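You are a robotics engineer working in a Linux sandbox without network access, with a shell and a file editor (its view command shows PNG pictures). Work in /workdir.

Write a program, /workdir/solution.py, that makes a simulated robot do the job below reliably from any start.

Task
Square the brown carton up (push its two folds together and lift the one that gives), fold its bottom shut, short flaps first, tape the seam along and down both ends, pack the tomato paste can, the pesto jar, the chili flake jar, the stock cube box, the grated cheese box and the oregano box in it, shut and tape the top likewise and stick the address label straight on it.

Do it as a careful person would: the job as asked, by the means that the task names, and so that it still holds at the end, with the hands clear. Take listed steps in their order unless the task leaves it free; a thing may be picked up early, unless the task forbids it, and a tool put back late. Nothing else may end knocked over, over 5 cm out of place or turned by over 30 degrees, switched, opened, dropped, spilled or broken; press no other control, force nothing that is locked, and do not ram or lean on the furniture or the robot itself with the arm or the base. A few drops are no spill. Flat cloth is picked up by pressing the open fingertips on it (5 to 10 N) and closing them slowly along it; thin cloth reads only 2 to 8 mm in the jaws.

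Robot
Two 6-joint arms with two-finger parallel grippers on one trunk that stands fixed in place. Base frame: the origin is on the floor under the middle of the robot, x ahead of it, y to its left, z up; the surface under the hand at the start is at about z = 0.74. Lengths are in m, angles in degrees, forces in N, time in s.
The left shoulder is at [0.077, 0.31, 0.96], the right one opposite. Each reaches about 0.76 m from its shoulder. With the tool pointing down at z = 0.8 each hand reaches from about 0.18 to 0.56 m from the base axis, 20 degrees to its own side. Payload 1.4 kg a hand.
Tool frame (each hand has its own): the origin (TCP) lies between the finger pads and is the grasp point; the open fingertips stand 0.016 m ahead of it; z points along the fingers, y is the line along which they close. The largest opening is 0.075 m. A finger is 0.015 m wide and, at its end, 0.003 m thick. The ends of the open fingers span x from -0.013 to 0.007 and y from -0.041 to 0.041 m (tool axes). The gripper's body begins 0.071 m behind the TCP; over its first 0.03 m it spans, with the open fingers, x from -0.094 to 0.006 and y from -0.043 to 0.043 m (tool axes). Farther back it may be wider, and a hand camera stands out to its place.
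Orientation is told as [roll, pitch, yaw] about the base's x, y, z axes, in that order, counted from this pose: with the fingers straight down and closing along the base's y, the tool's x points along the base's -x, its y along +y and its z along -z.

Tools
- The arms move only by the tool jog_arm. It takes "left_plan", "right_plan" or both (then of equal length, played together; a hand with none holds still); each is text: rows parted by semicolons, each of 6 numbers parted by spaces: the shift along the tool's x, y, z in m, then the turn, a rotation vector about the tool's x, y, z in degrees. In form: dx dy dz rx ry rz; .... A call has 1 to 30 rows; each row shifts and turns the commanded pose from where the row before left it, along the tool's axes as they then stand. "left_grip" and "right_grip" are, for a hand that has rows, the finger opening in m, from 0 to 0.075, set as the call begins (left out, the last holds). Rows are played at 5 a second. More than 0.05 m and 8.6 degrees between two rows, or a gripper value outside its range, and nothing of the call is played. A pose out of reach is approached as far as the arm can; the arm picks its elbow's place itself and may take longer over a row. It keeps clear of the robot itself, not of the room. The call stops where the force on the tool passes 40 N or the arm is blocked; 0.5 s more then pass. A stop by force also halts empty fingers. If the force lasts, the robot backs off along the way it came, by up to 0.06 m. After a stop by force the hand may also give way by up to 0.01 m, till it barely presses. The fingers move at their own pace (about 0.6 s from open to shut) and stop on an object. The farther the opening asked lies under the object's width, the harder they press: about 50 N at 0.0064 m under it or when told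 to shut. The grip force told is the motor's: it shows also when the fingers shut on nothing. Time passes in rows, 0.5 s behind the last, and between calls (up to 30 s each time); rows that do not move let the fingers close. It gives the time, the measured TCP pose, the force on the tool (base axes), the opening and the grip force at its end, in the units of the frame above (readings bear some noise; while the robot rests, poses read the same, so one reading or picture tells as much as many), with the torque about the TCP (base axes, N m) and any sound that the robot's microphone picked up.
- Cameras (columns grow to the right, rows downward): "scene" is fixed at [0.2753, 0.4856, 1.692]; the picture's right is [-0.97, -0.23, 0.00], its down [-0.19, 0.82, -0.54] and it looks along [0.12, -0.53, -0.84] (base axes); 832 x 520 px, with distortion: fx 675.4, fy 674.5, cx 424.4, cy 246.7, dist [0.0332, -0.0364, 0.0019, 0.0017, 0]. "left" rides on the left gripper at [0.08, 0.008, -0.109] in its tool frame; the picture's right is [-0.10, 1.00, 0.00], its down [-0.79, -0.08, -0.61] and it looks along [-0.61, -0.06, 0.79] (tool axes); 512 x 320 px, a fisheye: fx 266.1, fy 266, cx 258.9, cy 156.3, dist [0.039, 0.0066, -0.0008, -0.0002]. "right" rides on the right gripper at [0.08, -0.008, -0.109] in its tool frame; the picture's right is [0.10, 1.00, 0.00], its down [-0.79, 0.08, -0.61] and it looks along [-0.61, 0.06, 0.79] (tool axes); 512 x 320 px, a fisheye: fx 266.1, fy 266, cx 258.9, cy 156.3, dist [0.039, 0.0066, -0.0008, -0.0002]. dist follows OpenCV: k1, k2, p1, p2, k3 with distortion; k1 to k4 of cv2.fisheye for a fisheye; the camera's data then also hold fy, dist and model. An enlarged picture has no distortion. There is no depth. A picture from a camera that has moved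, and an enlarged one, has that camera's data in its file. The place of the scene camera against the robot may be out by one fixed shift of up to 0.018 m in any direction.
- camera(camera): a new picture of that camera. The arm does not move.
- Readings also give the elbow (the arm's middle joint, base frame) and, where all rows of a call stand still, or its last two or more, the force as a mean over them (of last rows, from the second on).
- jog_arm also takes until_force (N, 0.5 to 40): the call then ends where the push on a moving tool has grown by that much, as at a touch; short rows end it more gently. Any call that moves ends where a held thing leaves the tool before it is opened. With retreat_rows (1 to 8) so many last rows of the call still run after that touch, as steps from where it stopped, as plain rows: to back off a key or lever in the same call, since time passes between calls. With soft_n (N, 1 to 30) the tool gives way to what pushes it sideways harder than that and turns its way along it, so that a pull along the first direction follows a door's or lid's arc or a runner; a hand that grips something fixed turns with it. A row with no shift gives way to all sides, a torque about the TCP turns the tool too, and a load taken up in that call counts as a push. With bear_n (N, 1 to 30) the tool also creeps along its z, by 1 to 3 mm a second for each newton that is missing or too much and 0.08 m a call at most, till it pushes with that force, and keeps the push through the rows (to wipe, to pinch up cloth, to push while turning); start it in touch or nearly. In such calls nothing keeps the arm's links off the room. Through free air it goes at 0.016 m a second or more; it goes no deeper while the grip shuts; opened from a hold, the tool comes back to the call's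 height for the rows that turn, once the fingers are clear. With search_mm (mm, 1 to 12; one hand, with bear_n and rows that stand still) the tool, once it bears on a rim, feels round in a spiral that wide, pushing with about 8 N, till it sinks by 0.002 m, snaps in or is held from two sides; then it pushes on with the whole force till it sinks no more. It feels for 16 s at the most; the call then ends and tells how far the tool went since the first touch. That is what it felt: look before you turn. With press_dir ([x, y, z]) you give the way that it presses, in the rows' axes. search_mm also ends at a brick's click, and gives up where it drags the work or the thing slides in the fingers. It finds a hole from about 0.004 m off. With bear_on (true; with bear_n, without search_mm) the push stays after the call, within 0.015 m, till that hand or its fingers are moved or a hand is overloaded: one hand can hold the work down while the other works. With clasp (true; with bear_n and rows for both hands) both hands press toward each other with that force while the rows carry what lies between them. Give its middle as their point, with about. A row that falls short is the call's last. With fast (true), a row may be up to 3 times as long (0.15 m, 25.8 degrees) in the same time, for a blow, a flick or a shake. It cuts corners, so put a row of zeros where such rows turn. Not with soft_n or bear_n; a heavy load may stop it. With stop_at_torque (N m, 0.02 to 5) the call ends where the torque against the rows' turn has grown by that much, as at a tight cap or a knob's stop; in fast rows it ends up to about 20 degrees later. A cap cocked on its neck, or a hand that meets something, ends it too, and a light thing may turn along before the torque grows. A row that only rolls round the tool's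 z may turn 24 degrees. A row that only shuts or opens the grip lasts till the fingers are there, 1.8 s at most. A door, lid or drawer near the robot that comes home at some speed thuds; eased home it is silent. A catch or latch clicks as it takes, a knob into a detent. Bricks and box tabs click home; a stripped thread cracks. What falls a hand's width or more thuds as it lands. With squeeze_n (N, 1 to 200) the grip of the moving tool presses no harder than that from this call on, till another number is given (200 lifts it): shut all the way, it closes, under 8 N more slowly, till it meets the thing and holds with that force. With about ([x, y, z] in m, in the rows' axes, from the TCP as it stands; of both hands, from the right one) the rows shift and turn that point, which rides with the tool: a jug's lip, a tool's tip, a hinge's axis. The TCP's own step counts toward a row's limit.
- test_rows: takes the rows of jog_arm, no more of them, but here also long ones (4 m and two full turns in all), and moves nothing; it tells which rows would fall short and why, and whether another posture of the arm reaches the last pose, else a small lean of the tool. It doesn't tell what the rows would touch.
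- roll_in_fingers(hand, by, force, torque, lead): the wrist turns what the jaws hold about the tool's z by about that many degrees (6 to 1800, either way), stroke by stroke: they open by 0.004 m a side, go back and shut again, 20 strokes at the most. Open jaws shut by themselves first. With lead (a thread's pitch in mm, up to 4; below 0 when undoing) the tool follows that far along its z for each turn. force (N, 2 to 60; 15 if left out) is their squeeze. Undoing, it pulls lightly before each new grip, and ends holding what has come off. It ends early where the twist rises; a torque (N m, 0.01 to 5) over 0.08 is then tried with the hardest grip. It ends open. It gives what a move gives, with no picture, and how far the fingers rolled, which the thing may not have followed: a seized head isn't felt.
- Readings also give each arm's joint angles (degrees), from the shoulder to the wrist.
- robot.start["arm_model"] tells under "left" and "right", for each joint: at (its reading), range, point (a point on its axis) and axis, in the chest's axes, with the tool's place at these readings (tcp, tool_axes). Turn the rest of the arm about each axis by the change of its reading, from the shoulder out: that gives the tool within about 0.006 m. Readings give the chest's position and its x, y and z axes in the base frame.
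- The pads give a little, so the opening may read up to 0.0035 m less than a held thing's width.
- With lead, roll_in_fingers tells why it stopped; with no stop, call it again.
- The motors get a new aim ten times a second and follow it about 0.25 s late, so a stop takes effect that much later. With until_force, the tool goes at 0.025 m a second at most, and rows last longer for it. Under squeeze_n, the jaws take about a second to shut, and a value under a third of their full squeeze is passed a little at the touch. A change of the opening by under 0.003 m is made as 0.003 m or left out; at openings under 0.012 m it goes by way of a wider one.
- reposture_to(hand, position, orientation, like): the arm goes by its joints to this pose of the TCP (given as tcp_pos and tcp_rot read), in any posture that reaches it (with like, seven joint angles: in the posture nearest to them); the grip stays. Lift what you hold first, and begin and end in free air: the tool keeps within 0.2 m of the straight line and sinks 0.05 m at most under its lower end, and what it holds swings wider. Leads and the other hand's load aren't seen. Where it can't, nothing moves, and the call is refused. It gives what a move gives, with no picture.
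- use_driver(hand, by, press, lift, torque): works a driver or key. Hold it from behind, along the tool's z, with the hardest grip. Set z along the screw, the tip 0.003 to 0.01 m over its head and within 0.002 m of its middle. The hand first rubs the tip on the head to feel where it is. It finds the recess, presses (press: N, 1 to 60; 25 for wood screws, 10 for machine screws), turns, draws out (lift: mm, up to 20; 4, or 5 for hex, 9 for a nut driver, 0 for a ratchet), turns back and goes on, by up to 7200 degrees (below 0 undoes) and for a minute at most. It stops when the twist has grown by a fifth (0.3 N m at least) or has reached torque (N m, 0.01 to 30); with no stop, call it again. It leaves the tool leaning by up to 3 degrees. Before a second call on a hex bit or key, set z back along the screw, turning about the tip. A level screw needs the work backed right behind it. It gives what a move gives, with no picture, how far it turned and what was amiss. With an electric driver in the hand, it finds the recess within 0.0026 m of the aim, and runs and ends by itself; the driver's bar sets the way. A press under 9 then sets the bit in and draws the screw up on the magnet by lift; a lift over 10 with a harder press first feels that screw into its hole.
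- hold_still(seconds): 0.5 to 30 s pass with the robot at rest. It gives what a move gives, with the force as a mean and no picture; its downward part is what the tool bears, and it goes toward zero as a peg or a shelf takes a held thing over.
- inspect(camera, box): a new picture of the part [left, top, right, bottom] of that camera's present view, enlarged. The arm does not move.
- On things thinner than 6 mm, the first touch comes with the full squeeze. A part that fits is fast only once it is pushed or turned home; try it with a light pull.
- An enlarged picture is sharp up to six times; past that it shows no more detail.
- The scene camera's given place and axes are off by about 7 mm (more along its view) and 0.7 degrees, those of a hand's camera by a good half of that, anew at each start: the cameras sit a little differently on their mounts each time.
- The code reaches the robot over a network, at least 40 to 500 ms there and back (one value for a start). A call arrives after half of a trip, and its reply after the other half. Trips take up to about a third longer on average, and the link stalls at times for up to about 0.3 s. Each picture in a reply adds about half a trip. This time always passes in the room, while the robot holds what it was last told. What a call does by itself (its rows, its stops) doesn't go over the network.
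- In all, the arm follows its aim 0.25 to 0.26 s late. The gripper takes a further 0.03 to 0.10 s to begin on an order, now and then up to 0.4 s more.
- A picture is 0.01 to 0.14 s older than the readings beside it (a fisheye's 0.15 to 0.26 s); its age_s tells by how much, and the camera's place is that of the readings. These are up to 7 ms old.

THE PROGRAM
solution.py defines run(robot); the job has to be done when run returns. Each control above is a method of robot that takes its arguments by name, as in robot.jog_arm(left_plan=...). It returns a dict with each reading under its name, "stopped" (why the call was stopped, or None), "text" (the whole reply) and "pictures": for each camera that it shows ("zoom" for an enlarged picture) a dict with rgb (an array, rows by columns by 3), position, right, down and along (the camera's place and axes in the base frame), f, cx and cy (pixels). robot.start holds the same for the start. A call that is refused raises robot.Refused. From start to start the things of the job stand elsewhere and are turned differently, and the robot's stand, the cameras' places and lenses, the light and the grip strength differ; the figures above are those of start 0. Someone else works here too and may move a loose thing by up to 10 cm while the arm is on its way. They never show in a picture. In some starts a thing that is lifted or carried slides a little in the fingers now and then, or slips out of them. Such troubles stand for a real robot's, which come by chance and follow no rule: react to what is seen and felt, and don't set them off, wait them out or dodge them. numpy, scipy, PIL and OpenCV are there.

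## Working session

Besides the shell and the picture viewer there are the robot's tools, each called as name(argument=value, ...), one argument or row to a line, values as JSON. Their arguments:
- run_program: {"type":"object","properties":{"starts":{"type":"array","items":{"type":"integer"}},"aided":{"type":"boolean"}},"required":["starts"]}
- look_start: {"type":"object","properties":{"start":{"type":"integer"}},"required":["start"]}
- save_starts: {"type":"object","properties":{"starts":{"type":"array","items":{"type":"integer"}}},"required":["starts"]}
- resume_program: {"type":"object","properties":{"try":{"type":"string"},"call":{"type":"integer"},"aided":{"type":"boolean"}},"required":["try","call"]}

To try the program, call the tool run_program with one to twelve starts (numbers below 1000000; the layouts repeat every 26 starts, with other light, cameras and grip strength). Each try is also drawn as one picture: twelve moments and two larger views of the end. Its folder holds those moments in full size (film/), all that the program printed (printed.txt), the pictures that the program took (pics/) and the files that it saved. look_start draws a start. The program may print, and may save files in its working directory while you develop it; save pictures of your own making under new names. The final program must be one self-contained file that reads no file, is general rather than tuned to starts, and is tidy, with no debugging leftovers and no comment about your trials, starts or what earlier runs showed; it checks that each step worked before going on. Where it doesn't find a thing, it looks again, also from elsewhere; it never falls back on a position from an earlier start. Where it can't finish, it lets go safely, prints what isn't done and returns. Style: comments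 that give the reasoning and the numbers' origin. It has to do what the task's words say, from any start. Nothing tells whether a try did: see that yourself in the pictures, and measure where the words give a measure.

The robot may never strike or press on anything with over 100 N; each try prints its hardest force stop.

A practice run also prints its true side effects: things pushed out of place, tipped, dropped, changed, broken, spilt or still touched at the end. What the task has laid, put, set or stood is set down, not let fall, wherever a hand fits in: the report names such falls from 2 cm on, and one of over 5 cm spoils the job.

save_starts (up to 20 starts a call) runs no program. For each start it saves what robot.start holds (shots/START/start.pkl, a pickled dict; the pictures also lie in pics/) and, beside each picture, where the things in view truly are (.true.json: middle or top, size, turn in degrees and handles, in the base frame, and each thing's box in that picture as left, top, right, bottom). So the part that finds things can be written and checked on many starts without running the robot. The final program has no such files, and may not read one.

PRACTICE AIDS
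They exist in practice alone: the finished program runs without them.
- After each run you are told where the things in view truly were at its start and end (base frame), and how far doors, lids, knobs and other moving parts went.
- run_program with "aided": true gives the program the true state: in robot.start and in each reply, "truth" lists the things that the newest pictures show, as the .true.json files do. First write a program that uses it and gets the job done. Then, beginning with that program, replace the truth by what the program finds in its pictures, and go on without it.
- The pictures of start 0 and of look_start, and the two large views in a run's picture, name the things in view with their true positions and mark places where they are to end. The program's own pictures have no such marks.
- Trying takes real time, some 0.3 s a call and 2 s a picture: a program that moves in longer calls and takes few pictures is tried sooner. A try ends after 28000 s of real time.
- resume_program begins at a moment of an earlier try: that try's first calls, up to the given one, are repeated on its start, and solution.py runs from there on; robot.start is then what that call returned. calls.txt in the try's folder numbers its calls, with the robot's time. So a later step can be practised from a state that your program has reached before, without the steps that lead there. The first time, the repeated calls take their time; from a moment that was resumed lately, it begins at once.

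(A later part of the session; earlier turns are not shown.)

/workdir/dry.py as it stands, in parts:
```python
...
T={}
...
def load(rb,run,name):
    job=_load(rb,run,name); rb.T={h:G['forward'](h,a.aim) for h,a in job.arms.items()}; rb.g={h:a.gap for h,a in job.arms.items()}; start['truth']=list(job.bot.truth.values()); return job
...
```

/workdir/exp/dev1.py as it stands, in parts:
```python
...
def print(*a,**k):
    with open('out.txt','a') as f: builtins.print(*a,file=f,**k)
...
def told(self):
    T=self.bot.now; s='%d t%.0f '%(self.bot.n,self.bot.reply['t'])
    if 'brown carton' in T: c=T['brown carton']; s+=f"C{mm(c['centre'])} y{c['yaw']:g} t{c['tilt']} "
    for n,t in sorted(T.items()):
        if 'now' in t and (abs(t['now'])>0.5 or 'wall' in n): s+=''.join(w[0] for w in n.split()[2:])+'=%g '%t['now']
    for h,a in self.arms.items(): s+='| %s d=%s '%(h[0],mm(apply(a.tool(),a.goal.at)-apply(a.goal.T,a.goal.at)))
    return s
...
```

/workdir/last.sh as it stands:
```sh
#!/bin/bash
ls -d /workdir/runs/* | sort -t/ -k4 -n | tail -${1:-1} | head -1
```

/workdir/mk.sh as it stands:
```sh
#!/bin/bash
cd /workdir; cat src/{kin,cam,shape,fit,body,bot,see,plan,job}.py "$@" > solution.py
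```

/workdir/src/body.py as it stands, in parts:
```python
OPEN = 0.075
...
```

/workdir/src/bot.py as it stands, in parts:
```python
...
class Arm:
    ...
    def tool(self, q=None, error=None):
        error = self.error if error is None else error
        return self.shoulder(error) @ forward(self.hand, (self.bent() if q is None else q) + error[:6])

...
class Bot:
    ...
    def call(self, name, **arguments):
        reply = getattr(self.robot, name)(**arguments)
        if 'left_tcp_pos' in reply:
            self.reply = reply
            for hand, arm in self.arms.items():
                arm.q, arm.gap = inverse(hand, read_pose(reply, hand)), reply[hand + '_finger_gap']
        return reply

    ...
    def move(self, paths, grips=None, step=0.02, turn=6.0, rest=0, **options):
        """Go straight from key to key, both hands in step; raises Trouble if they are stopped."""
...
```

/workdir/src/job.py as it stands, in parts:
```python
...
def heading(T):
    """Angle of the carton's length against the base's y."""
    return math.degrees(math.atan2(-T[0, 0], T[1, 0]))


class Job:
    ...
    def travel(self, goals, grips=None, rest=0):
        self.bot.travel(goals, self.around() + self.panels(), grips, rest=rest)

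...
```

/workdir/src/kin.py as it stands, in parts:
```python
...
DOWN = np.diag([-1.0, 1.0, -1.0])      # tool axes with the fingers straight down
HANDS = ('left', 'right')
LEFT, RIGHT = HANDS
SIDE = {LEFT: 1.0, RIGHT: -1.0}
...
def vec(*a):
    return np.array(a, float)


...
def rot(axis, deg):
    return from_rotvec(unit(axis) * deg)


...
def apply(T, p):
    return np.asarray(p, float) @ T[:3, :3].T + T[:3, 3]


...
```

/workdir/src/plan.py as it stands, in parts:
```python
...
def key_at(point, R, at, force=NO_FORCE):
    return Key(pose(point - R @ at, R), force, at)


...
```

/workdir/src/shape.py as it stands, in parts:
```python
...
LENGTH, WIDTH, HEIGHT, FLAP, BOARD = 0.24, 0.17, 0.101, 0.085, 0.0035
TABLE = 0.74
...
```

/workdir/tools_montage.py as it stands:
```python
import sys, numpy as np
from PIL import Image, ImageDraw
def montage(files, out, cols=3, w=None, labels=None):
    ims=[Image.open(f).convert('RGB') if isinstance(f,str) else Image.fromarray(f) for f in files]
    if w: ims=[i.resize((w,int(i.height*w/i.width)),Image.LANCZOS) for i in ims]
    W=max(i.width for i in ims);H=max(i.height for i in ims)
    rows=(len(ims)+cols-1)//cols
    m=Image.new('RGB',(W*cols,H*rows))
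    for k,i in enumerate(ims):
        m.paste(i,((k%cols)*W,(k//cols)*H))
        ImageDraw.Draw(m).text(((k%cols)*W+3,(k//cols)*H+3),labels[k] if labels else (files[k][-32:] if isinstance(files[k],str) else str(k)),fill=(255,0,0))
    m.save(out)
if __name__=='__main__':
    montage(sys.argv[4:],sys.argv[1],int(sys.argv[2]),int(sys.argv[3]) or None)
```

```bash
cd /workdir; cat src/see.py dry.py dev.py
```

```text
FLAT = 2.3                          # degrees the flat carton's walls stand open by themselves
APEXES = vec([0.007, -0.039, 0.016], [0.007, 0.039, 0.016])     # the open fingers' corners nearest the camera


def looking(arm, target, direction, distance, roll, above=14.0):
    """Tool pose whose camera sees the target `above` degrees over its axis, clear of the fingers.

    roll turns the picture; at 0 its lower edge is the one away from the robot.
    """
    d = unit(direction)
    down = rot(d, roll) @ unit(X + Z - d * np.dot(X + Z, d))
    R = np.column_stack([np.cross(down, d), down, d]) @ rot(X, -above)
    return pose(np.asarray(target) - distance * d, R) @ inv(arm.mount)


def looks_at(arm, target, obstacles, distances, tilt=40, rolls=150, count=500):
    """Reachable, free poses that see the target from up to `tilt` degrees off the vertical."""
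    rng, poses = np.random.default_rng(1), []
    for _ in range(count):
        direction = rot(Z, rng.uniform(0, 360)) @ rot(Y, tilt * math.sqrt(rng.uniform())) @ -Z
        T = looking(arm, target, direction, rng.uniform(*distances), rng.uniform(-rolls, rolls))
        if arm.margin(T) > 5 and clearance(arm.balls(T), obstacles) > 0.035:
            poses.append(T)
    return poses


def spread_out(hand, poses, count):
    """Those of the poses that differ most in their joint angles, in an order that makes a short way."""
    q = np.array([inverse(hand, T) for T in poses]) * vec(2, 2, 1.5, 1, 1, 0.6)
    chosen = [int(np.argmin(np.linalg.norm(q - np.median(q, 0), axis=1)))]
    while len(chosen) < min(count, len(poses)):
        chosen.append(int(np.argmax(cdist(q, q[chosen]).min(1))))
    order = min(itertools.permutations(chosen), key=lambda o: np.abs(np.diff(q[list(o)], axis=0)).max(1).sum())
    return [poses[i] for i in order]


class Grid:
    """A level raster over the table, on which pictures are laid as if seen from straight above."""

    def __init__(self, low, high, cell):
        self.low, self.cell = np.asarray(low, float), cell
        self.xy = np.stack(np.meshgrid(*(np.arange(a, b, cell) for a, b in zip(low, high)), indexing='ij'), -1)

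    def lay(self, view, height):
        """The colours at that height, and where the view shows them."""
        pixels = view.project(np.dstack([self.xy, np.full(self.xy.shape[:2], height)]))
        return view.sample(pixels, view.smooth), view.visible(pixels)

    def match(self, image, template, angles):
        """Best score and x, y, angle of a template(x, y) laid over the image."""
        half = int(0.26 / self.cell)
        xy = np.stack(np.meshgrid(*[np.arange(-half, half + 1) * self.cell] * 2, indexing='ij'), -1)
        best = (-np.inf, None)
        for angle in angles:
            local = xy @ rot(Z, angle)[:2, :2]
            kernel = template(local[..., 0], local[..., 1]).astype(np.float32)
            score = cv2.filter2D(image.astype(np.float32), -1, kernel / np.abs(kernel).sum(), borderType=cv2.BORDER_CONSTANT)
            i = np.unravel_index(np.argmax(score), score.shape)
            if score[i] > best[0]:
                best = (score[i], vec(*self.xy[i], angle))
        return best


def warmth(colour):
    return np.log((colour[..., 0] + 8) / (colour[..., 2] + 8))


def rectangle(x, y, length, width):
    return (np.abs(x) < length / 2) & (np.abs(y) < width / 2)


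def find_flat_carton(views):
    """Rough x, y, angle of the flat carton's front wall: the one big brown rectangle on the table."""
    grid = Grid((0.15, -0.6), (0.8, 0.45), 0.005)
    votes, seen = 0.0, 0.0
    for view in views:
        colour, visible = grid.lay(view, TABLE + 0.008)
        votes, seen = votes + visible * np.where(warmth(colour) > 0.6, 1.0, -1.0), seen + visible
    size = HEIGHT + 2 * FLAP, LENGTH + WIDTH
    score, (x, y, angle) = grid.match(votes / np.maximum(seen, 1), lambda a, b: 2.0 * rectangle(a, b, *size)
                                      - rectangle(a, b, size[0] + 0.06, size[1] + 0.06), range(-48, 49, 3))
    if score < 0.5:
        raise Trouble('no flat carton in view')
    return vec(*(vec(x, y) + WIDTH / 2 * rot(Z, angle)[:2, 1]), angle)


def fingertips(views, guesses):
    """Pixels of the two open fingertips; they stay dark in all views while the background changes."""
    pale = np.max([v.smooth.max(2) for v in views], 0)
    tips = []
    for u, v in np.rint(guesses).astype(int):
        window = cv2.resize(pale[v - 30:v + 40, u - 34:u + 34], None, fx=4, fy=4)
        level = (np.percentile(window[-60:], 10) + np.median(window[:40])) / 2
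        _, parts = cv2.connectedComponents((window < level).astype(np.uint8))
        rows, columns = np.nonzero(parts == np.bincount(parts[-1][parts[-1] > 0]).argmax())
        tips.append((u - 34.4 + columns[rows < rows.min() + 20].mean() / 4, v - 30.5 + rows.min() / 4))
    return np.array(tips)


def calibrate(bot, views, place):
    """Fit both arms' errors and the flat carton's place to the hand cameras' views of its outline.

    The fingertips, seen in the same views, tie each camera to its fingers.
    """
    own = {h: [v for v in views if v.hand == h] for h in HANDS}
    tips = {h: fingertips(own[h], own[h][0].project(APEXES, bot.arms[h].mount)) for h in HANDS}

    def errors(x):
        return {LEFT: x[3:21], RIGHT: x[21:]}

    def model(x):
        return carton_panels(lying(*x[:3]), FLAT), [bot.arms[v.hand].camera(v.q, errors(x)[v.hand]) for v in views]

    def tip_misfit(x):
        return np.concatenate([(own[h][0].project(APEXES, bot.arms[h].mount @ small_pose(e[12:])) - tips[h]).ravel()
                               for h, e in errors(x).items()]) / 0.7

    # Each view is first placed by itself, for the readings may be six degrees out.
    panels, alone = carton_panels(lying(*place), FLAT), []
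    for view in views:
        x, _, share = fit_outline([view], lambda x: (panels, [view.T @ small_pose(x)]), np.zeros(6),
                                  [0.012] * 3 + [3.0] * 3, (45, 20, 10, 5, 3))
        if share[0] > 0.5:
            points = placed(panels, *outline(view, view.T @ small_pose(x), panels, 0.03)[:2])
            alone.append((view, points, view.project(points, view.T @ small_pose(x))))
    x0, sigma = np.r_[place, ERROR_MEAN, ERROR_MEAN], np.r_[0.03, 0.03, 5.0, ERROR_SPREAD, ERROR_SPREAD]

    def rough_misfit(u):
        x = x0 + sigma * u
        moved = lying(*x[:3]) @ inv(lying(*place))
        return np.concatenate([u, tip_misfit(x)] + [
            (v.project(apply(moved, points), bot.arms[v.hand].camera(v.q, errors(x)[v.hand])) - pixels).ravel() / 5
            for v, points, pixels in alone])

    x = x0 + sigma * least_squares(rough_misfit, np.zeros(len(x0)), loss='soft_l1', max_nfev=12).x
    x, _, shares = fit_outline(views, model, x0, sigma, (8, 4, 3), extra=tip_misfit, start=x)
    if min(np.median([s for s, v in zip(shares, views) if v.hand == h]) for h in HANDS) < 0.5:
        raise Trouble('the views of the flat carton do not fit together')
    for hand, error in errors(x).items():
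        arm = bot.arms[hand]
        arm.error = error
        arm.goal = Key(arm.tool())
    for view in views:
        view.T = bot.arms[view.hand].camera(view.q)
    return x[:3]
# dry run: ideal robot, no physics, pictures = start pictures; vision stubbed
import os,sys,pickle,builtins,json,time,numpy as np
os.makedirs('/workdir/tmp/dry',exist_ok=True); os.chdir('/workdir/tmp/dry')
if os.path.exists('out.txt'): os.remove('out.txt')
G={}; exec(compile(open('/workdir/solution.py').read(),'/workdir/solution.py','exec'),G)
s=int(sys.argv[1])%26
start=pickle.load(open(f'/workdir/shots/{s}/start.pkl','rb'))
T={}
for c in ('scene','left','right'):
    for t in json.load(open(f'/workdir/shots/{s}/pics/000_{c}.true.json'))['things']: T[t['name']]=t
if 'goods board' not in T:
    p=np.mean([T[n]['centre'] for n in T if n.endswith(('can','jar','box'))],0); T['goods board']=dict(name='goods board',centre=[p[0],p[1],0.744],size=[0.2,0.29,0.009],yaw=90)
start['truth']=list(T.values())
class R:
    def __getattr__(self,name):
        def f(**k):
            r={'stopped':None,'truth':start['truth'],'pictures':{**start['pictures'],'zoom':start['pictures']['left']}}
            if name=='jog_arm':
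                for h in ('left','right'):
                    for row in k.get(h+'_plan','').split(';'):
                        if row:
                            v=np.array(row.split(),float); assert np.linalg.norm(v[:3])<0.05 and np.linalg.norm(v[3:])<8.6
                            self.T[h]=self.T[h]@G['small_pose'](v)
                    if h+'_grip' in k: self.g[h]=k[h+'_grip']
                self.t+=0.5+0.2*max(k.get(h+'_plan','').count(';')+1 for h in self.T)
            if name in('jog_arm','hold_still'):
                r['t']=self.t
                for h in self.T: r.update({h+'_tcp_pos':self.T[h][:3,3],h+'_tcp_rot':G['axes_to_rpy'](self.T[h][:3,:3]),h+'_finger_gap':self.g[h],h+'_wrist_force':[0,0,0],h+'_finger_force':0})
            return r
        return f
robot=R(); robot.start=start; robot.T={h:G['read_pose'](start,h) for h in ('left','right')}; robot.g={h:0.075 for h in robot.T}; robot.t=0
_load=G['load']
def load(rb,run,name):
    job=_load(rb,run,name); rb.T={h:G['forward'](h,a.aim) for h,a in job.arms.items()}; rb.g={h:a.gap for h,a in job.arms.items()}; start['truth']=list(job.bot.truth.values()); return job
G['load']=load
c=T.get('brown carton')
if c:
    G['calibrate']=lambda b,v,p:np.array([*c['centre'][:2],c['yaw']+90]); G['find_flat_carton']=lambda v:G['calibrate'](0,0,0)
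G['true_carton']=lambda job,picture=True:None; G['Job'].wall_now=lambda s:90; G['Job'].told=lambda s:'t%.0f'%robot.t
t=time.time(); G['run'](robot); builtins.print('dry ok, robot time %.0f, cpu %.0f'%(robot.t,time.time()-t))
import sys, os, json, pickle, glob
sys.path.insert(0,'/workdir')
exec(open('/workdir/src/kin.py').read()); exec(open('/workdir/src/cam.py').read())
for _f in ('shape','fit','body','bot','see'): exec(open(f'/workdir/src/{_f}.py').read())
from PIL import Image, ImageDraw
from tools_montage import montage
np.set_printoptions(precision=4,suppress=True,linewidth=170)
def loadview(f):
    d=json.load(open(f[:-4]+'.json')); d['rgb']=np.array(Image.open(f).convert('RGB')); return View(d)
def q6(r,h):
    q=r[h+'_joint angles']; return np.array(q[:2]+q[3:])
def truth0(s):
    T={}
    for c in ('scene','left','right'):
        for t in json.load(open(f'/workdir/shots/{s%26}/pics/000_{c}.true.json'))['things']: T[t['name']]=t
    return T
def last(n=1):
    return sorted(glob.glob('/workdir/runs/*'),key=lambda f:int(os.path.basename(f).split('_')[0]))[-n]

def overlay(V,cam,boxes,scale=1):
    im=cv2.resize(V.rgb,None,fx=scale,fy=scale,interpolation=cv2.INTER_CUBIC).copy()
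    o,l,px,n=outline(V,cam,boxes,0.005)
    for p in px: cv2.circle(im,tuple(np.rint((p+0.5)*scale-0.5).astype(int)),1,(0,255,0),-1)
    return im
def sheet(ims,cols,out='/workdir/tmp/m.png'):
    h=max(i.shape[0] for i in ims); w=max(i.shape[1] for i in ims); rows=-(-len(ims)//cols)
    S=np.zeros((rows*h,cols*w,3),np.uint8)
    for k,i in enumerate(ims): S[k//cols*h:k//cols*h+i.shape[0],k%cols*w:k%cols*w+i.shape[1]]=i
    Image.fromarray(S).save(out)
```

run_program(
  starts=[7],
  aided=true,
)

```text
start 7: the program ran to its end; ended at 156 s after 78 calls; force stops 0; side effects: none; picture: runs/033_start7/film.png
truly, at the start (base frame, m): brown carton middle [0.451, -0.115, 0.742], turned -85.0 degrees; tomato paste can middle [0.545, 0.136, 0.78], turned 83.0 degrees; brown carton inside top [0.407, -0.119, 0.828], turned -85.0 degrees; pesto jar middle [0.447, 0.14, 0.782], turned 88.0 degrees; chili flake jar middle [0.349, 0.143, 0.784], turned 93.0 degrees; stock cube box middle [0.548, 0.236, 0.764], turned 87.0 degrees; grated cheese box middle [0.45, 0.24, 0.778], turned 92.0 degrees; oregano box middle [0.352, 0.243, 0.774], turned 86.0 degrees; address label middle [0.608, -0.493, 0.815], turned -89.0 degrees; brown carton front bottom flap middle [0.357, -0.123, 0.742], turned to 0.0 degrees (shut 90.0, open 0.0); brown carton left bottom flap middle [0.358, -0.088, 0.749], turned to 0.0 degrees (shut 90.0, open 0.0); brown carton back bottom flap middle [0.373, -0.293, 0.752], turned to 0.0 degrees (shut 90.0, open 0.0); brown carton left wall middle [0.448, -0.08, 0.749], turned to 2.0 degrees (shut 90.0, open 0.0); brown carton back wall middle [0.467, -0.284, 0.752], turned to 178.0 degrees (shut 90.0, open 0.0); brown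 carton left top flap middle [0.537, -0.072, 0.749], turned to 0.0 degrees (shut 90.0, open 0.0); brown carton front top flap middle [0.544, -0.106, 0.742], turned to 0.0 degrees (shut 90.0, open 0.0)
truly, at the end (base frame, m): brown carton middle [0.448, -0.089, 0.742], turned -86.0 degrees; tomato paste can middle [0.545, 0.14, 0.78], turned 82.0 degrees; brown carton inside top [0.403, -0.092, 0.828], turned -86.0 degrees; pesto jar middle [0.445, 0.144, 0.782], turned 88.0 degrees; chili flake jar middle [0.349, 0.143, 0.784], turned 93.0 degrees; stock cube box middle [0.548, 0.236, 0.764], turned 87.0 degrees; grated cheese box middle [0.45, 0.24, 0.778], turned 92.0 degrees; oregano box middle [0.352, 0.243, 0.774], turned 86.0 degrees; address label middle [0.608, -0.493, 0.815], turned -89.0 degrees; brown carton back bottom flap middle [0.367, -0.265, 0.752], turned to 0.0 degrees (shut 90.0, open 0.0); red tape gun middle [0.402, -0.629, 0.778], turned 90.0 degrees; brown carton back wall middle [0.46, -0.258, 0.752], turned to 178.0 degrees (shut 90.0, open 0.0); packing board middle [0.403, -0.628, 0.744], turned -90.0 degrees; goods board middle [0.448, 0.19, 0.744], turned 88.0 degrees; brown carton back top flap middle [0.554, -0.251, 0.752], turned to 0.0 degrees (shut 90.0, open 0.0); blue t-shirt middle [0.647, 0.405, 0.784], its own corners (two of the hem, then the upper outer ends) [[0.759, 0.408, 0.743], [0.645, 0.405, 0.741], [0.747, 0.476, 0.741], [0.723, 0.345, 0.741]], the middle of its top edge [0.524, 0.436, 0.743], 12% lying open
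truly, parts that move: brown carton front bottom flap turns from 90 (shut) to 0 (open) degrees: 0 at the start, 0 to 0 on the way, 0 at the end; brown carton left bottom flap turns from 90 (shut) to 0 (open) degrees: 0 at the start, 0 to 0 on the way, 0 at the end; brown carton back bottom flap turns from 90 (shut) to 0 (open) degrees: 0 at the start, 0 to 0 on the way, 0 at the end; brown carton left wall turns from 90 (shut) to 0 (open) degrees: 2 at the start, 2 to 2 on the way, 2 at the end; brown carton back wall turns from 90 (shut) to 0 (open) degrees: 178 at the start, 178 to 178 on the way, 178 at the end; brown carton left top flap turns from 90 (shut) to 0 (open) degrees: 0 at the start, 0 to 0 on the way, 0 at the end; brown carton front top flap turns from 90 (shut) to 0 (open) degrees: 0 at the start, 0 to 0 on the way, 0 at the end; brown carton back top flap turns from 90 (shut) to 0 (open) degrees: 0 at the start, 0 to 0 on the way, 0 at the end
```

```bash
cd /workdir; cat $(./last.sh)/out.txt; tail -5 $(./last.sh)/printed.txt
```

```text
carton [ 0.453 -0.115  0.828] 5.501638782599932 [array([-0.424,  0.271, -0.979,  2.533, -1.002,  1.097,  0.007,  0.002, -0.004,  0.276, -0.641,  0.007, -0.001, -0.001,  0.004, -0.606,  0.472, -0.068]), array([ 0.557,  0.278, -0.243,  0.695,  2.159,  2.183,  0.005,  0.002, -0.002,  0.239, -0.825,  0.009, -0.001, -0.004,  0.003, -0.309, -0.222,  0.016])]
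['tomato paste can', 'pesto jar', 'chili flake jar', 'stock cube box', 'grated cheese box', 'oregano box', 'red tape gun', 'packing board', 'goods board', 'stand']
== saved survey call 28
floor {'left': np.float64(0.7418921017136035), 'right': np.float64(0.743528393668167)}
2.5 10 12 0.038393494637843584 34 t67 C451,-107,742 y-85 t0 bw=178 lw=2 | l d=15,-42,23 | r d=-15,45,3 
2.5 10 16 0.06650137487976981 35 t68 C451,-107,742 y-85 t0 bw=178 lw=2 | l d=20,-54,31 | r d=-21,60,6 
2.5 10 20 0.09372911687362567 36 t69 C451,-107,742 y-85 t0 bw=178 lw=2 | l d=23,-67,41 | r d=-26,75,10 
2.5 10 23 0.11319819796877498 37 t70 C451,-107,742 y-85 t0 bw=178 lw=2 | l d=24,-76,49 | r d=-29,86,15 
1.5 11.5 12 0.03688917144410225 41 t76 C451,-104,742 y-85 t0 bw=178 lw=2 | l d=16,-41,22 | r d=-16,44,2 
1.5 11.5 16 0.06616864927453503 42 t77 C451,-104,742 y-85 t0 bw=178 lw=2 | l d=20,-55,31 | r d=-20,60,6 
1.5 11.5 20 0.0938843743495732 43 t78 C451,-104,742 y-85 t0 bw=178 lw=2 | l d=24,-68,42 | r d=-25,75,11 
1.5 11.5 23 0.11407941523760556 44 t79 C451,-104,742 y-85 t0 bw=178 lw=2 | l d=25,-77,50 | r d=-29,86,15 
3 9 12 0.03749491231916935 48 t85 C449,-94,742 y-86 t0 bw=178 lw=2 | l d=16,-41,21 | r d=-15,44,3 
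3 9 16 0.06716482387189299 49 t86 C449,-94,742 y-86 t0 bw=178 lw=2 | l d=21,-55,33 | r d=-20,60,7 
3 9 20 0.09401485364232626 50 t87 C449,-94,742 y-86 t0 bw=178 lw=2 | l d=24,-67,40 | r d=-25,75,11 
3 9 23 0.11455725228820532 51 t88 C449,-94,742 y-86 t0 bw=178 lw=2 | l d=26,-76,49 | r d=-29,86,14 
1 8 12 0.037967734952260246 55 t94 C449,-93,742 y-86 t0 bw=178 lw=2 | l d=16,-41,21 | r d=-16,45,3 
1 8 16 0.06789428409203546 56 t95 C449,-93,742 y-86 t0 bw=178 lw=2 | l d=21,-55,31 | r d=-20,61,7 
1 8 20 0.09455078104399206 57 t96 C449,-93,742 y-86 t0 bw=178 lw=2 | l d=25,-67,42 | r d=-27,76,10 
1 8 23 0.11313835321504725 58 t97 C449,-93,742 y-86 t0 bw=178 lw=2 | l d=26,-76,48 | r d=-29,85,15 
60 t105 C448,-89,742 y-86 t0 bw=178 lw=2 | l d=2,-9,9 | r d=4,14,-3 
64 t115 C448,-89,742 y-86 t0 bw=178 lw=2 | l d=2,1,0 | r d=3,-4,-4 
67 t128 C448,-89,742 y-86 t0 bw=178 lw=2 | l d=2,1,0 | r d=0,-1,-2 
true carton 448,-88,829 phi 4.2 moved -5,17,0 [-0.1  0.   4.2] res 0.0013 68 t128 C448,-89,742 y-86 t0 bw=178 lw=2 | l d=2,1,0 | r d=0,-1,-2 
== saved square call 68
left merit 2.0 [ 0.215 -0.74  -0.637] [ 0.215 -0.74  -0.637] [ 0.007 -0.003  0.016]
right merit 2.0 [ 0.508  0.646 -0.569] [ 0.203  0.628 -0.751] [-0.005  0.003  0.016]
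71 t139 C448,-89,742 y-86 t0 bw=178 lw=2 | l d=-1,-8,9 | r d=-4,16,5 
72 t141 C448,-89,742 y-86 t0 bw=178 lw=2 | l d=-1,-7,10 | r d=-4,15,6 
73 t143 C448,-89,742 y-86 t0 bw=178 lw=2 | l d=-1,-4,5 | r d=-9,13,1 
74 t146 C448,-89,742 y-86 t0 bw=178 lw=2 | l d=-2,-6,3 | r d=-6,13,2 
75 t148 C448,-89,742 y-86 t0 bw=178 lw=2 | l d=-3,-8,7 | r d=-3,16,4 
true carton 448,-88,829 phi 4.2 moved -25,0,-47 [  3.2 -90.    3.5] res 0.0009 78 t155 C448,-89,742 y-86 t0 bw=178 | l d=1,0,1 | r d=1,-1,0 
== saved up call 78
```

View /workdir/runs/033_start7/film.png

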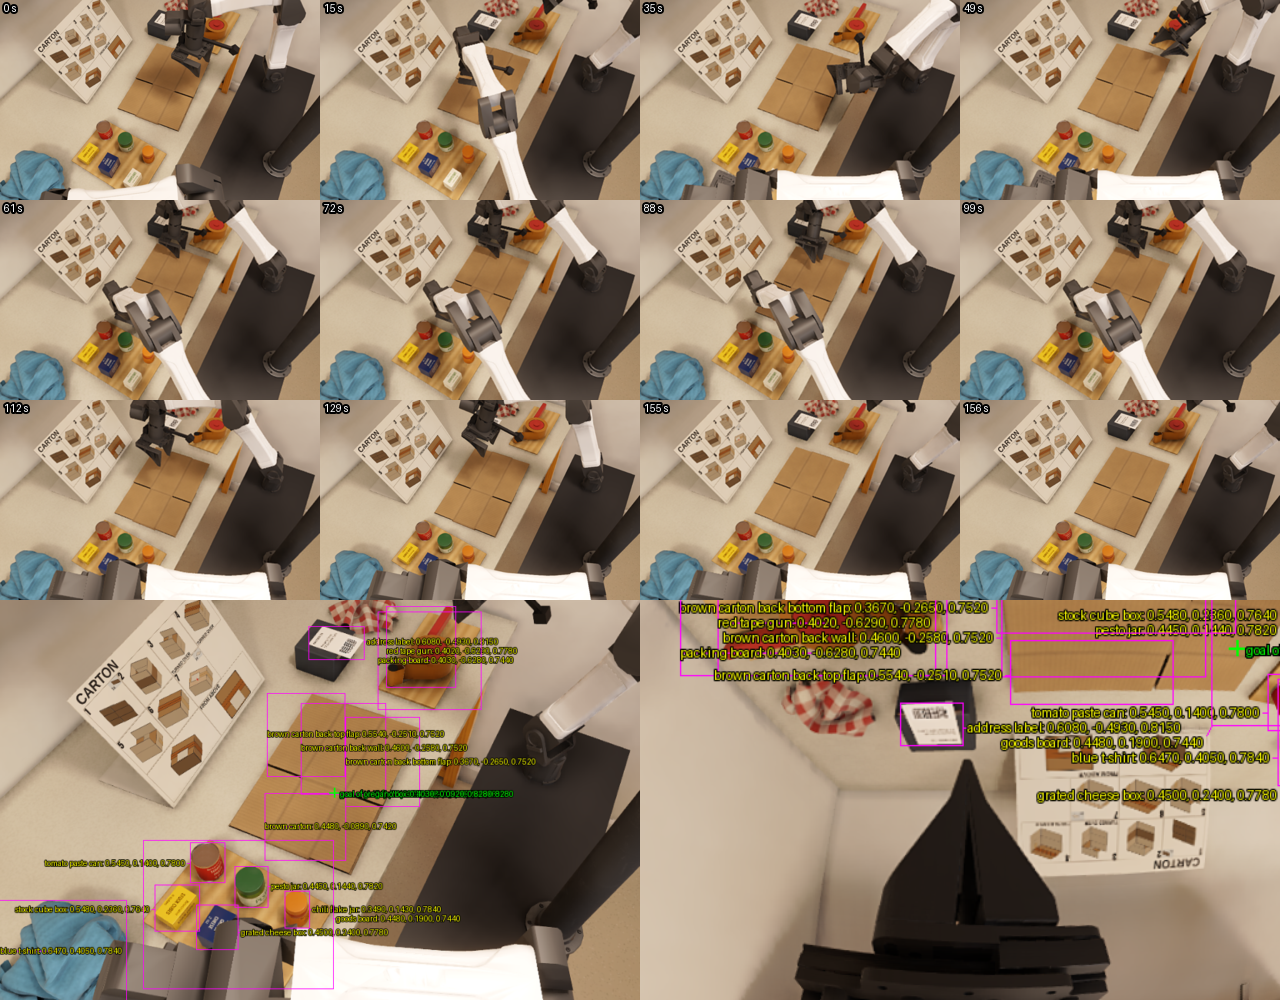

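```bash
cd /workdir; cat exp/e7.py | head -60; cat > exp/f2.py <<'E'
def run(robot):
    job=load(robot,'033_start7','survey'); bot=job.bot; self=job
    start = vec(*self.carton[:2, 3], heading(self.carton))
    at = {LEFT: vec(0.001, -0.003, 0.016), RIGHT: vec(0.001, -OPEN / 2, 0.016)}
    floor = {h: TABLE for h in HANDS}
    Q=rot(Z,start[2]); u=Q@Y; middle=vec(start[0],start[1],0)
    pts={LEFT:middle+LENGTH/2*u,RIGHT:middle-(LENGTH/2+WIDTH)*u}
    def keys(heights, out=0.0, force=0.0):
        tilt = {LEFT: -20, RIGHT: 10}
        return {h: key_at(pts[h] + SIDE[h] * out * u + (floor[h] + heights[h]) * Z, Q @ rot(X, tilt[h]) @ DOWN, at[h], -force * SIDE[h]*u) for h in HANDS}
    def go(*moments, **options):
        bot.move({h: [m[h] for m in moments] for h in HANDS}, **options)
        print(job.told(), [ (Q.T@(apply(job.arms[h].tool(),at[h])-pts[h]-TABLE*Z)*1000).round(1) for h in HANDS],[bot.reply[h+'_wrist_force'] for h in HANDS])
    level=lambda z:{h:z for h in HANDS}
    self.travel({h: k.T for h, k in keys(level(0.05), 0.009).items()}, {LEFT: 0.0, RIGHT: OPEN})
    for z in (0.02,0.01,0.005,0.002,0,-0.002,-0.005,-0.008,0.0,0.002): go(keys(level(z),0.009))
    H={LEFT:0.002,RIGHT:0.009}
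    go(keys(H,0.009))
    for h in HANDS: bot.call('inspect',camera=h,box=[130,60,390,222])
    for out in (0.004,0,-0.003,-0.006,-0.01): go(keys(H,out))
    for h in HANDS: bot.call('inspect',camera=h,box=[130,60,390,222])
    for f in (2,4,7): go(keys(H,-0.01,f))
    for h in HANDS: bot.call('inspect',camera=h,box=[130,60,390,222])
E
./mk.sh exp/dev1.py exp/f2.py; python3 dry.py 7
```

```text
def run(robot):
    b=Bot0(robot); L,R='left','right'
    c=tru(b,'brown carton'); Q=rot(Z,c['yaw']+90); c0=vec(*c['centre'][:2],0.74); u=Q@Y; v=Q@X
    RL=Q@rot(X,-20)@DOWN; RR=Q@rot(X,10)@DOWN
    tl=vec(0,-0.003,0.016); tr=vec(0,-0.0375,0.016); tip={L:tl,R:tr}
    T={L:tipT(c0+0.128*u,RL,tl),R:tipT(c0-0.298*u,RR,tr)}
    b.play({h:b.jpath(h,shifted(T[h],[0,0,0.14])) for h in HANDS},grip={L:0.0,R:0.075})
    b.play({h:b.lpath(h,shifted(T[h],[0,0,0.02])) for h in HANDS})
    for h in HANDS:
        touch(b,h,[0,0,-0.05],8); print(apply(b.meas(h),tip[h])); T[h]=b.cmd[h].copy()
    for hl,hr in ((2.5,9),(1,8),(3.5,8),(2,7)):
        print('trial',hl,hr)
        B={L:shifted(T[L],Z*hl/1000),R:shifted(T[R],Z*hr/1000)}
        b.play({h:[B[h]] for h in HANDS})
        A={L:shifted(B[L],-0.009*u),R:shifted(B[R],0.009*u)}
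        b.play({h:[ff(h,A[h],-SIDE[h]*u*F,tip[h]) for F in (0,0,3,7)] for h in HANDS}); st(b)
        b.play({R:[ff(R,shifted(A[R],[0,0,dz]),u*7,tr) for dz in (0.005,0.01,0.015)]}); st(b)
        for F in (12,16,20,23):
            b.play({L:[ff(L,A[L],-u*F,tl)],R:[ff(R,shifted(A[R],[0,0,0.015]),u*F,tr)]}); print(F,ang(b))
            if tru(b,'brown carton left wall')['now']>3: break
        if tru(b,'brown carton left wall')['now']>3: break
        b.play({h:[ff(h,A[h],-SIDE[h]*u*F,tip[h]) for F in (22,15,8,0)]+[B[h]] for h in HANDS})
    A={L:pose(b.meas(L)[:3,3],RL),R:pose(b.meas(R)[:3,3],RR)}
    a0=math.radians(tru(b,'brown carton left wall')['now'])
    def arc(a): 
        a=math.radians(a)
        return u*0.17*(math.cos(a0)-math.cos(a))+Z*0.17*(math.sin(a)-math.sin(a0))
    def go(a,F):
        sh=-u*max(0,min(a-30,60))*0.0008
        RL=Q@rot(X,-20-max(0,min(a-50,70))*0.5)@DOWN
        d=unit(u*(0.24+0.17*math.cos(math.radians(a)))-Z*0.17*math.sin(math.radians(a)))
        return ff(L,tipT(apply(A[L],tl)+sh,RL,tl),-u*F,tl),ff(R,shifted(A[R],arc(a)+sh),d*F,tr)
    for a,F in ((12,12),(18,9),(25,7),(35,6),(45,5),(55,5),(65,5),(75,5),(85,5),(95,5),(105,5),(115,5)):
        l,r=go(a,F); b.play({L:[l],R:[r]}); print(b.n,a,force(b,L,tl,[u]),force(b,R,tr,[u]),ang(b))
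    b.call('camera',camera='scene')
    for a in range(105,25,-15):
        l,r=go(a,0);b.play({R:[shifted(r,-0.004*Z+u*(0.0008*max(0,90-a)*-1))]}); print(b.n,a,force(b,L,tl,[u]),force(b,R,tr,[u]),ang(b))
    b.call('camera',camera='scene')
    b.save()
dry ok, robot time 17, cpu 0
```

resume_program(
  try="runs/033_start7",
  call=28,
  aided=true,
)

```text
start 7: the program ran to its end; ended at 79 s after 26 calls; force stops 0; side effects: parcel is still touched; parcel right is still touched; parcel back is still touched; picture: runs/034_start7/film.png
truly, at the start (base frame, m): brown carton middle [0.451, -0.115, 0.742], turned -85.0 degrees; tomato paste can middle [0.545, 0.136, 0.78], turned 83.0 degrees; brown carton inside top [0.407, -0.119, 0.828], turned -85.0 degrees; pesto jar middle [0.447, 0.14, 0.782], turned 88.0 degrees; chili flake jar middle [0.349, 0.143, 0.784], turned 93.0 degrees; stock cube box middle [0.548, 0.236, 0.764], turned 87.0 degrees; grated cheese box middle [0.45, 0.24, 0.778], turned 92.0 degrees; oregano box middle [0.352, 0.243, 0.774], turned 86.0 degrees; address label middle [0.608, -0.493, 0.815], turned -89.0 degrees; brown carton front bottom flap middle [0.357, -0.123, 0.742], turned to 0.0 degrees (shut 90.0, open 0.0); brown carton left bottom flap middle [0.358, -0.088, 0.749], turned to 0.0 degrees (shut 90.0, open 0.0); brown carton back bottom flap middle [0.373, -0.293, 0.752], turned to 0.0 degrees (shut 90.0, open 0.0); brown carton left wall middle [0.448, -0.08, 0.749], turned to 2.0 degrees (shut 90.0, open 0.0); brown carton back wall middle [0.467, -0.284, 0.752], turned to 178.0 degrees (shut 90.0, open 0.0); brown carton left top flap middle [0.537, -0.072, 0.749], turned to 0.0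 degrees (shut 90.0, open 0.0); brown carton front top flap middle [0.544, -0.106, 0.742], turned to 0.0 degrees (shut 90.0, open 0.0)
truly, at the end (base frame, m): brown carton middle [0.451, -0.116, 0.742], turned -85.0 degrees; tomato paste can middle [0.545, 0.136, 0.78], turned 83.0 degrees; brown carton inside top [0.407, -0.12, 0.829], turned -85.0 degrees; pesto jar middle [0.447, 0.14, 0.782], turned 88.0 degrees; chili flake jar middle [0.349, 0.143, 0.784], turned 93.0 degrees; stock cube box middle [0.548, 0.236, 0.764], turned 87.0 degrees; grated cheese box middle [0.45, 0.24, 0.778], turned 92.0 degrees; oregano box middle [0.352, 0.243, 0.774], turned 86.0 degrees; address label middle [0.608, -0.493, 0.815], turned -89.0 degrees; brown carton back wall middle [0.467, -0.285, 0.752], turned to 178.0 degrees (shut 90.0, open 0.0); brown carton left wall middle [0.448, -0.081, 0.749], turned to 2.0 degrees (shut 90.0, open 0.0); brown carton back top flap middle [0.56, -0.276, 0.752], turned to 0.0 degrees (shut 90.0, open 0.0); brown carton left top flap middle [0.538, -0.072, 0.749], turned to 0.0 degrees (shut 90.0, open 0.0); brown carton left bottom flap middle [0.359, -0.089, 0.749], turned to 0.0 degrees (shut 90.0, open 0.0); brown carton back bottom flap middle [0.373, -0.293, 0.752], turned to 0.0 degrees (shut 90.0, open 0.0); brown carton front top flap middle [0.545, -0.107, 0.742], turned to 0.0 degrees (shut 90.0, open 0.0)
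truly, parts that move: brown carton front bottom flap turns from 90 (shut) to 0 (open) degrees: 0 at the start, 0 to 0 on the way, 0 at the end; brown carton left bottom flap turns from 90 (shut) to 0 (open) degrees: 0 at the start, 0 to 0 on the way, 0 at the end; brown carton back bottom flap turns from 90 (shut) to 0 (open) degrees: 0 at the start, 0 to 0 on the way, 0 at the end; brown carton left wall turns from 90 (shut) to 0 (open) degrees: 2 at the start, 2 to 2 on the way, 2 at the end; brown carton back wall turns from 90 (shut) to 0 (open) degrees: 178 at the start, 178 to 178 on the way, 178 at the end; brown carton left top flap turns from 90 (shut) to 0 (open) degrees: 0 at the start, 0 to 0 on the way, 0 at the end; brown carton front top flap turns from 90 (shut) to 0 (open) degrees: 0 at the start, 0 to 0 on the way, 0 at the end; brown carton back top flap turns from 90 (shut) to 0 (open) degrees: 0 at the start, 0 to 0 on the way, 0 at the end
```

```bash
cd /workdir; R=$(./last.sh); cat $R/out.txt; ls $R/pics | tail -14; python3 tools_montage.py tmp/m.png 2 600 $(ls $R/pics/*zoom*.png | tail -6)
```

```text
30 t60 C451,-115,742 y-85 t0 bw=178 lw=2 | l d=0,0,2 | r d=0,-1,2  [array([ 0.4,  9.3, 21.6]), array([ -0.1, -10.4,  21.7])] [[-0.2, -0.5, 1.7], [-0.7, -0.1, 1.0]]
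31 t61 C451,-115,742 y-85 t0 bw=178 lw=2 | l d=0,0,2 | r d=0,-1,1  [array([ 0.3,  9.3, 11.6]), array([ -0.6, -10. ,  10.8])] [[0.1, 0.4, 1.1], [-4.2, 1.2, 1.4]]
32 t62 C451,-115,742 y-85 t0 bw=178 lw=2 | l d=0,1,2 | r d=0,-1,3  [array([0.1, 9.6, 6.9]), array([ 0.4, -9.9,  7.8])] [[0.5, 0.5, 0.8], [-1.4, 0.3, 2.1]]
33 t63 C451,-115,742 y-85 t0 bw=178 lw=2 | l d=0,0,1 | r d=0,-1,2  [array([-0.3,  9.3,  2.8]), array([ -0. , -10.1,   3.7])] [[-2.8, 1.8, 1.0], [0.4, 0.6, 1.7]]
34 t64 C451,-115,742 y-85 t0 bw=178 lw=2 | l d=0,0,2 | r d=0,-1,4  [array([-0.1,  9. ,  1.7]), array([  0.3, -10.1,   3.7])] [[-4.7, 2.7, 3.1], [-1.3, 0.8, 5.0]]
35 t65 C451,-115,742 y-85 t0 bw=178 lw=2 | l d=0,0,4 | r d=1,-1,6  [array([-0. ,  8.7,  1.9]), array([  0.6, -10.4,   3.9])] [[-3.8, 1.2, 3.9], [-2.8, 1.6, 6.6]]
36 t66 C451,-115,742 y-85 t0 bw=178 lw=2 | l d=-1,-1,7 | r d=1,-1,9  [array([-0.8,  8.5,  2.1]), array([  1. , -10.5,   3.5])] [[-3.8, 3.8, 8.3], [-2.4, 1.6, 11.0]]
37 t67 C451,-115,742 y-85 t0 bw=178 lw=2 | l d=-1,-1,10 | r d=1,-2,12  [array([-0.7,  8.2,  2.1]), array([  1. , -11.2,   3.7])] [[-2.7, 4.7, 10.8], [-3.8, 1.3, 12.4]]
38 t68 C451,-115,742 y-85 t0 bw=178 lw=2 | l d=-1,-1,2 | r d=0,-2,4  [array([-0.6,  8.2,  2.4]), array([  0.2, -10.6,   4. ])] [[0.1, 1.3, 1.0], [-0.3, 0.0, 4.4]]
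39 t69 C451,-115,742 y-85 t0 bw=178 lw=2 | l d=-1,-1,0 | r d=0,-2,2  [array([-0.9,  8.2,  2.3]), array([ -0.1, -10.8,   3.9])] [[-0.8, 0.3, -1.0], [2.8, -0.7, 4.0]]
40 t70 C451,-115,742 y-85 t0 bw=178 lw=2 | l d=-1,-1,0 | r d=-1,-2,-2  [array([-0.9,  8.2,  2.2]), array([ -1.5, -10.7,   6.7])] [[0.7, 0.7, -1.6], [1.5, -0.4, -1.0]]
43 t71 C451,-115,742 y-85 t0 bw=178 lw=2 rw=2 | l d=1,0,1 | r d=-1,-3,-2  [array([1.2, 3.5, 3. ]), array([-1.1, -6.5,  7.5])] [[-2.6, 1.8, 1.6], [2.8, -1.2, 0.2]]
44 t72 C451,-115,742 y-85 t0 bw=178 lw=2 rw=2 | l d=2,-1,1 | r d=-1,-3,-1  [array([ 1.7, -0.7,  3.2]), array([-0.9, -2.5,  8.3])] [[-3.2, 2.4, 0.7], [5.6, -0.9, -1.6]]
45 t73 C451,-115,742 y-85 t0 bw=178 lw=2 rw=2 | l d=1,0,1 | r d=-1,-2,-1  [array([ 1.1, -2.9,  2.7]), array([-1.1,  0.6,  8. ])] [[-1.9, 1.6, 1.1], [0.5, -0.8, -1.3]]
46 t74 C451,-115,742 y-85 t0 bw=178 lw=2 rw=2 | l d=0,2,1 | r d=-1,-3,-1  [array([ 0.1, -4. ,  3. ]), array([-0.9,  2.8,  8.4])] [[0.9, 1.1, -0.2], [5.9, -2.1, -1.9]]
47 t75 C451,-115,742 y-85 t0 bw=178 lw=2 rw=2 | l d=-1,6,0 | r d=2,-7,0  [array([-0.1, -3.8,  1.9]), array([1.5, 3.2, 8.7])] [[-3.6, 4.2, 0.3], [3.0, -2.6, -0.8]]
50 t76 C451,-116,742 y-85 t0 bw=178 lw=2 | l d=0,6,-1 | r d=3,-7,0  [array([ 0.3, -4.4,  1.4]), array([1.9, 3.1, 8.9])] [[-4.7, 7.0, 1.2], [-4.0, -3.0, 0.8]]
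51 t77 C451,-116,742 y-85 t0 bw=178 lw=2 | l d=-1,6,-1 | r d=3,-7,0  [array([ 0.1, -4. ,  1.5]), array([2.1, 3.1, 9.5])] [[-1.0, 4.7, 0.5], [-1.6, -5.3, -1.3]]
52 t78 C451,-116,742 y-85 t0 bw=178 lw=2 | l d=-1,6,0 | r d=3,-7,1  [array([-0.3, -4. ,  1.6]), array([2.1, 3.2, 9.8])] [[-2.1, 8.6, 0.0], [2.9, -9.5, -0.3]]
036_scene.json
036_scene.png
051_zoom.json
051_zoom.png
052_zoom.json
052_zoom.png
059_zoom.json
059_zoom.png
060_zoom.json
060_zoom.png
065_zoom.json
065_zoom.png
066_zoom.json
066_zoom.png
```

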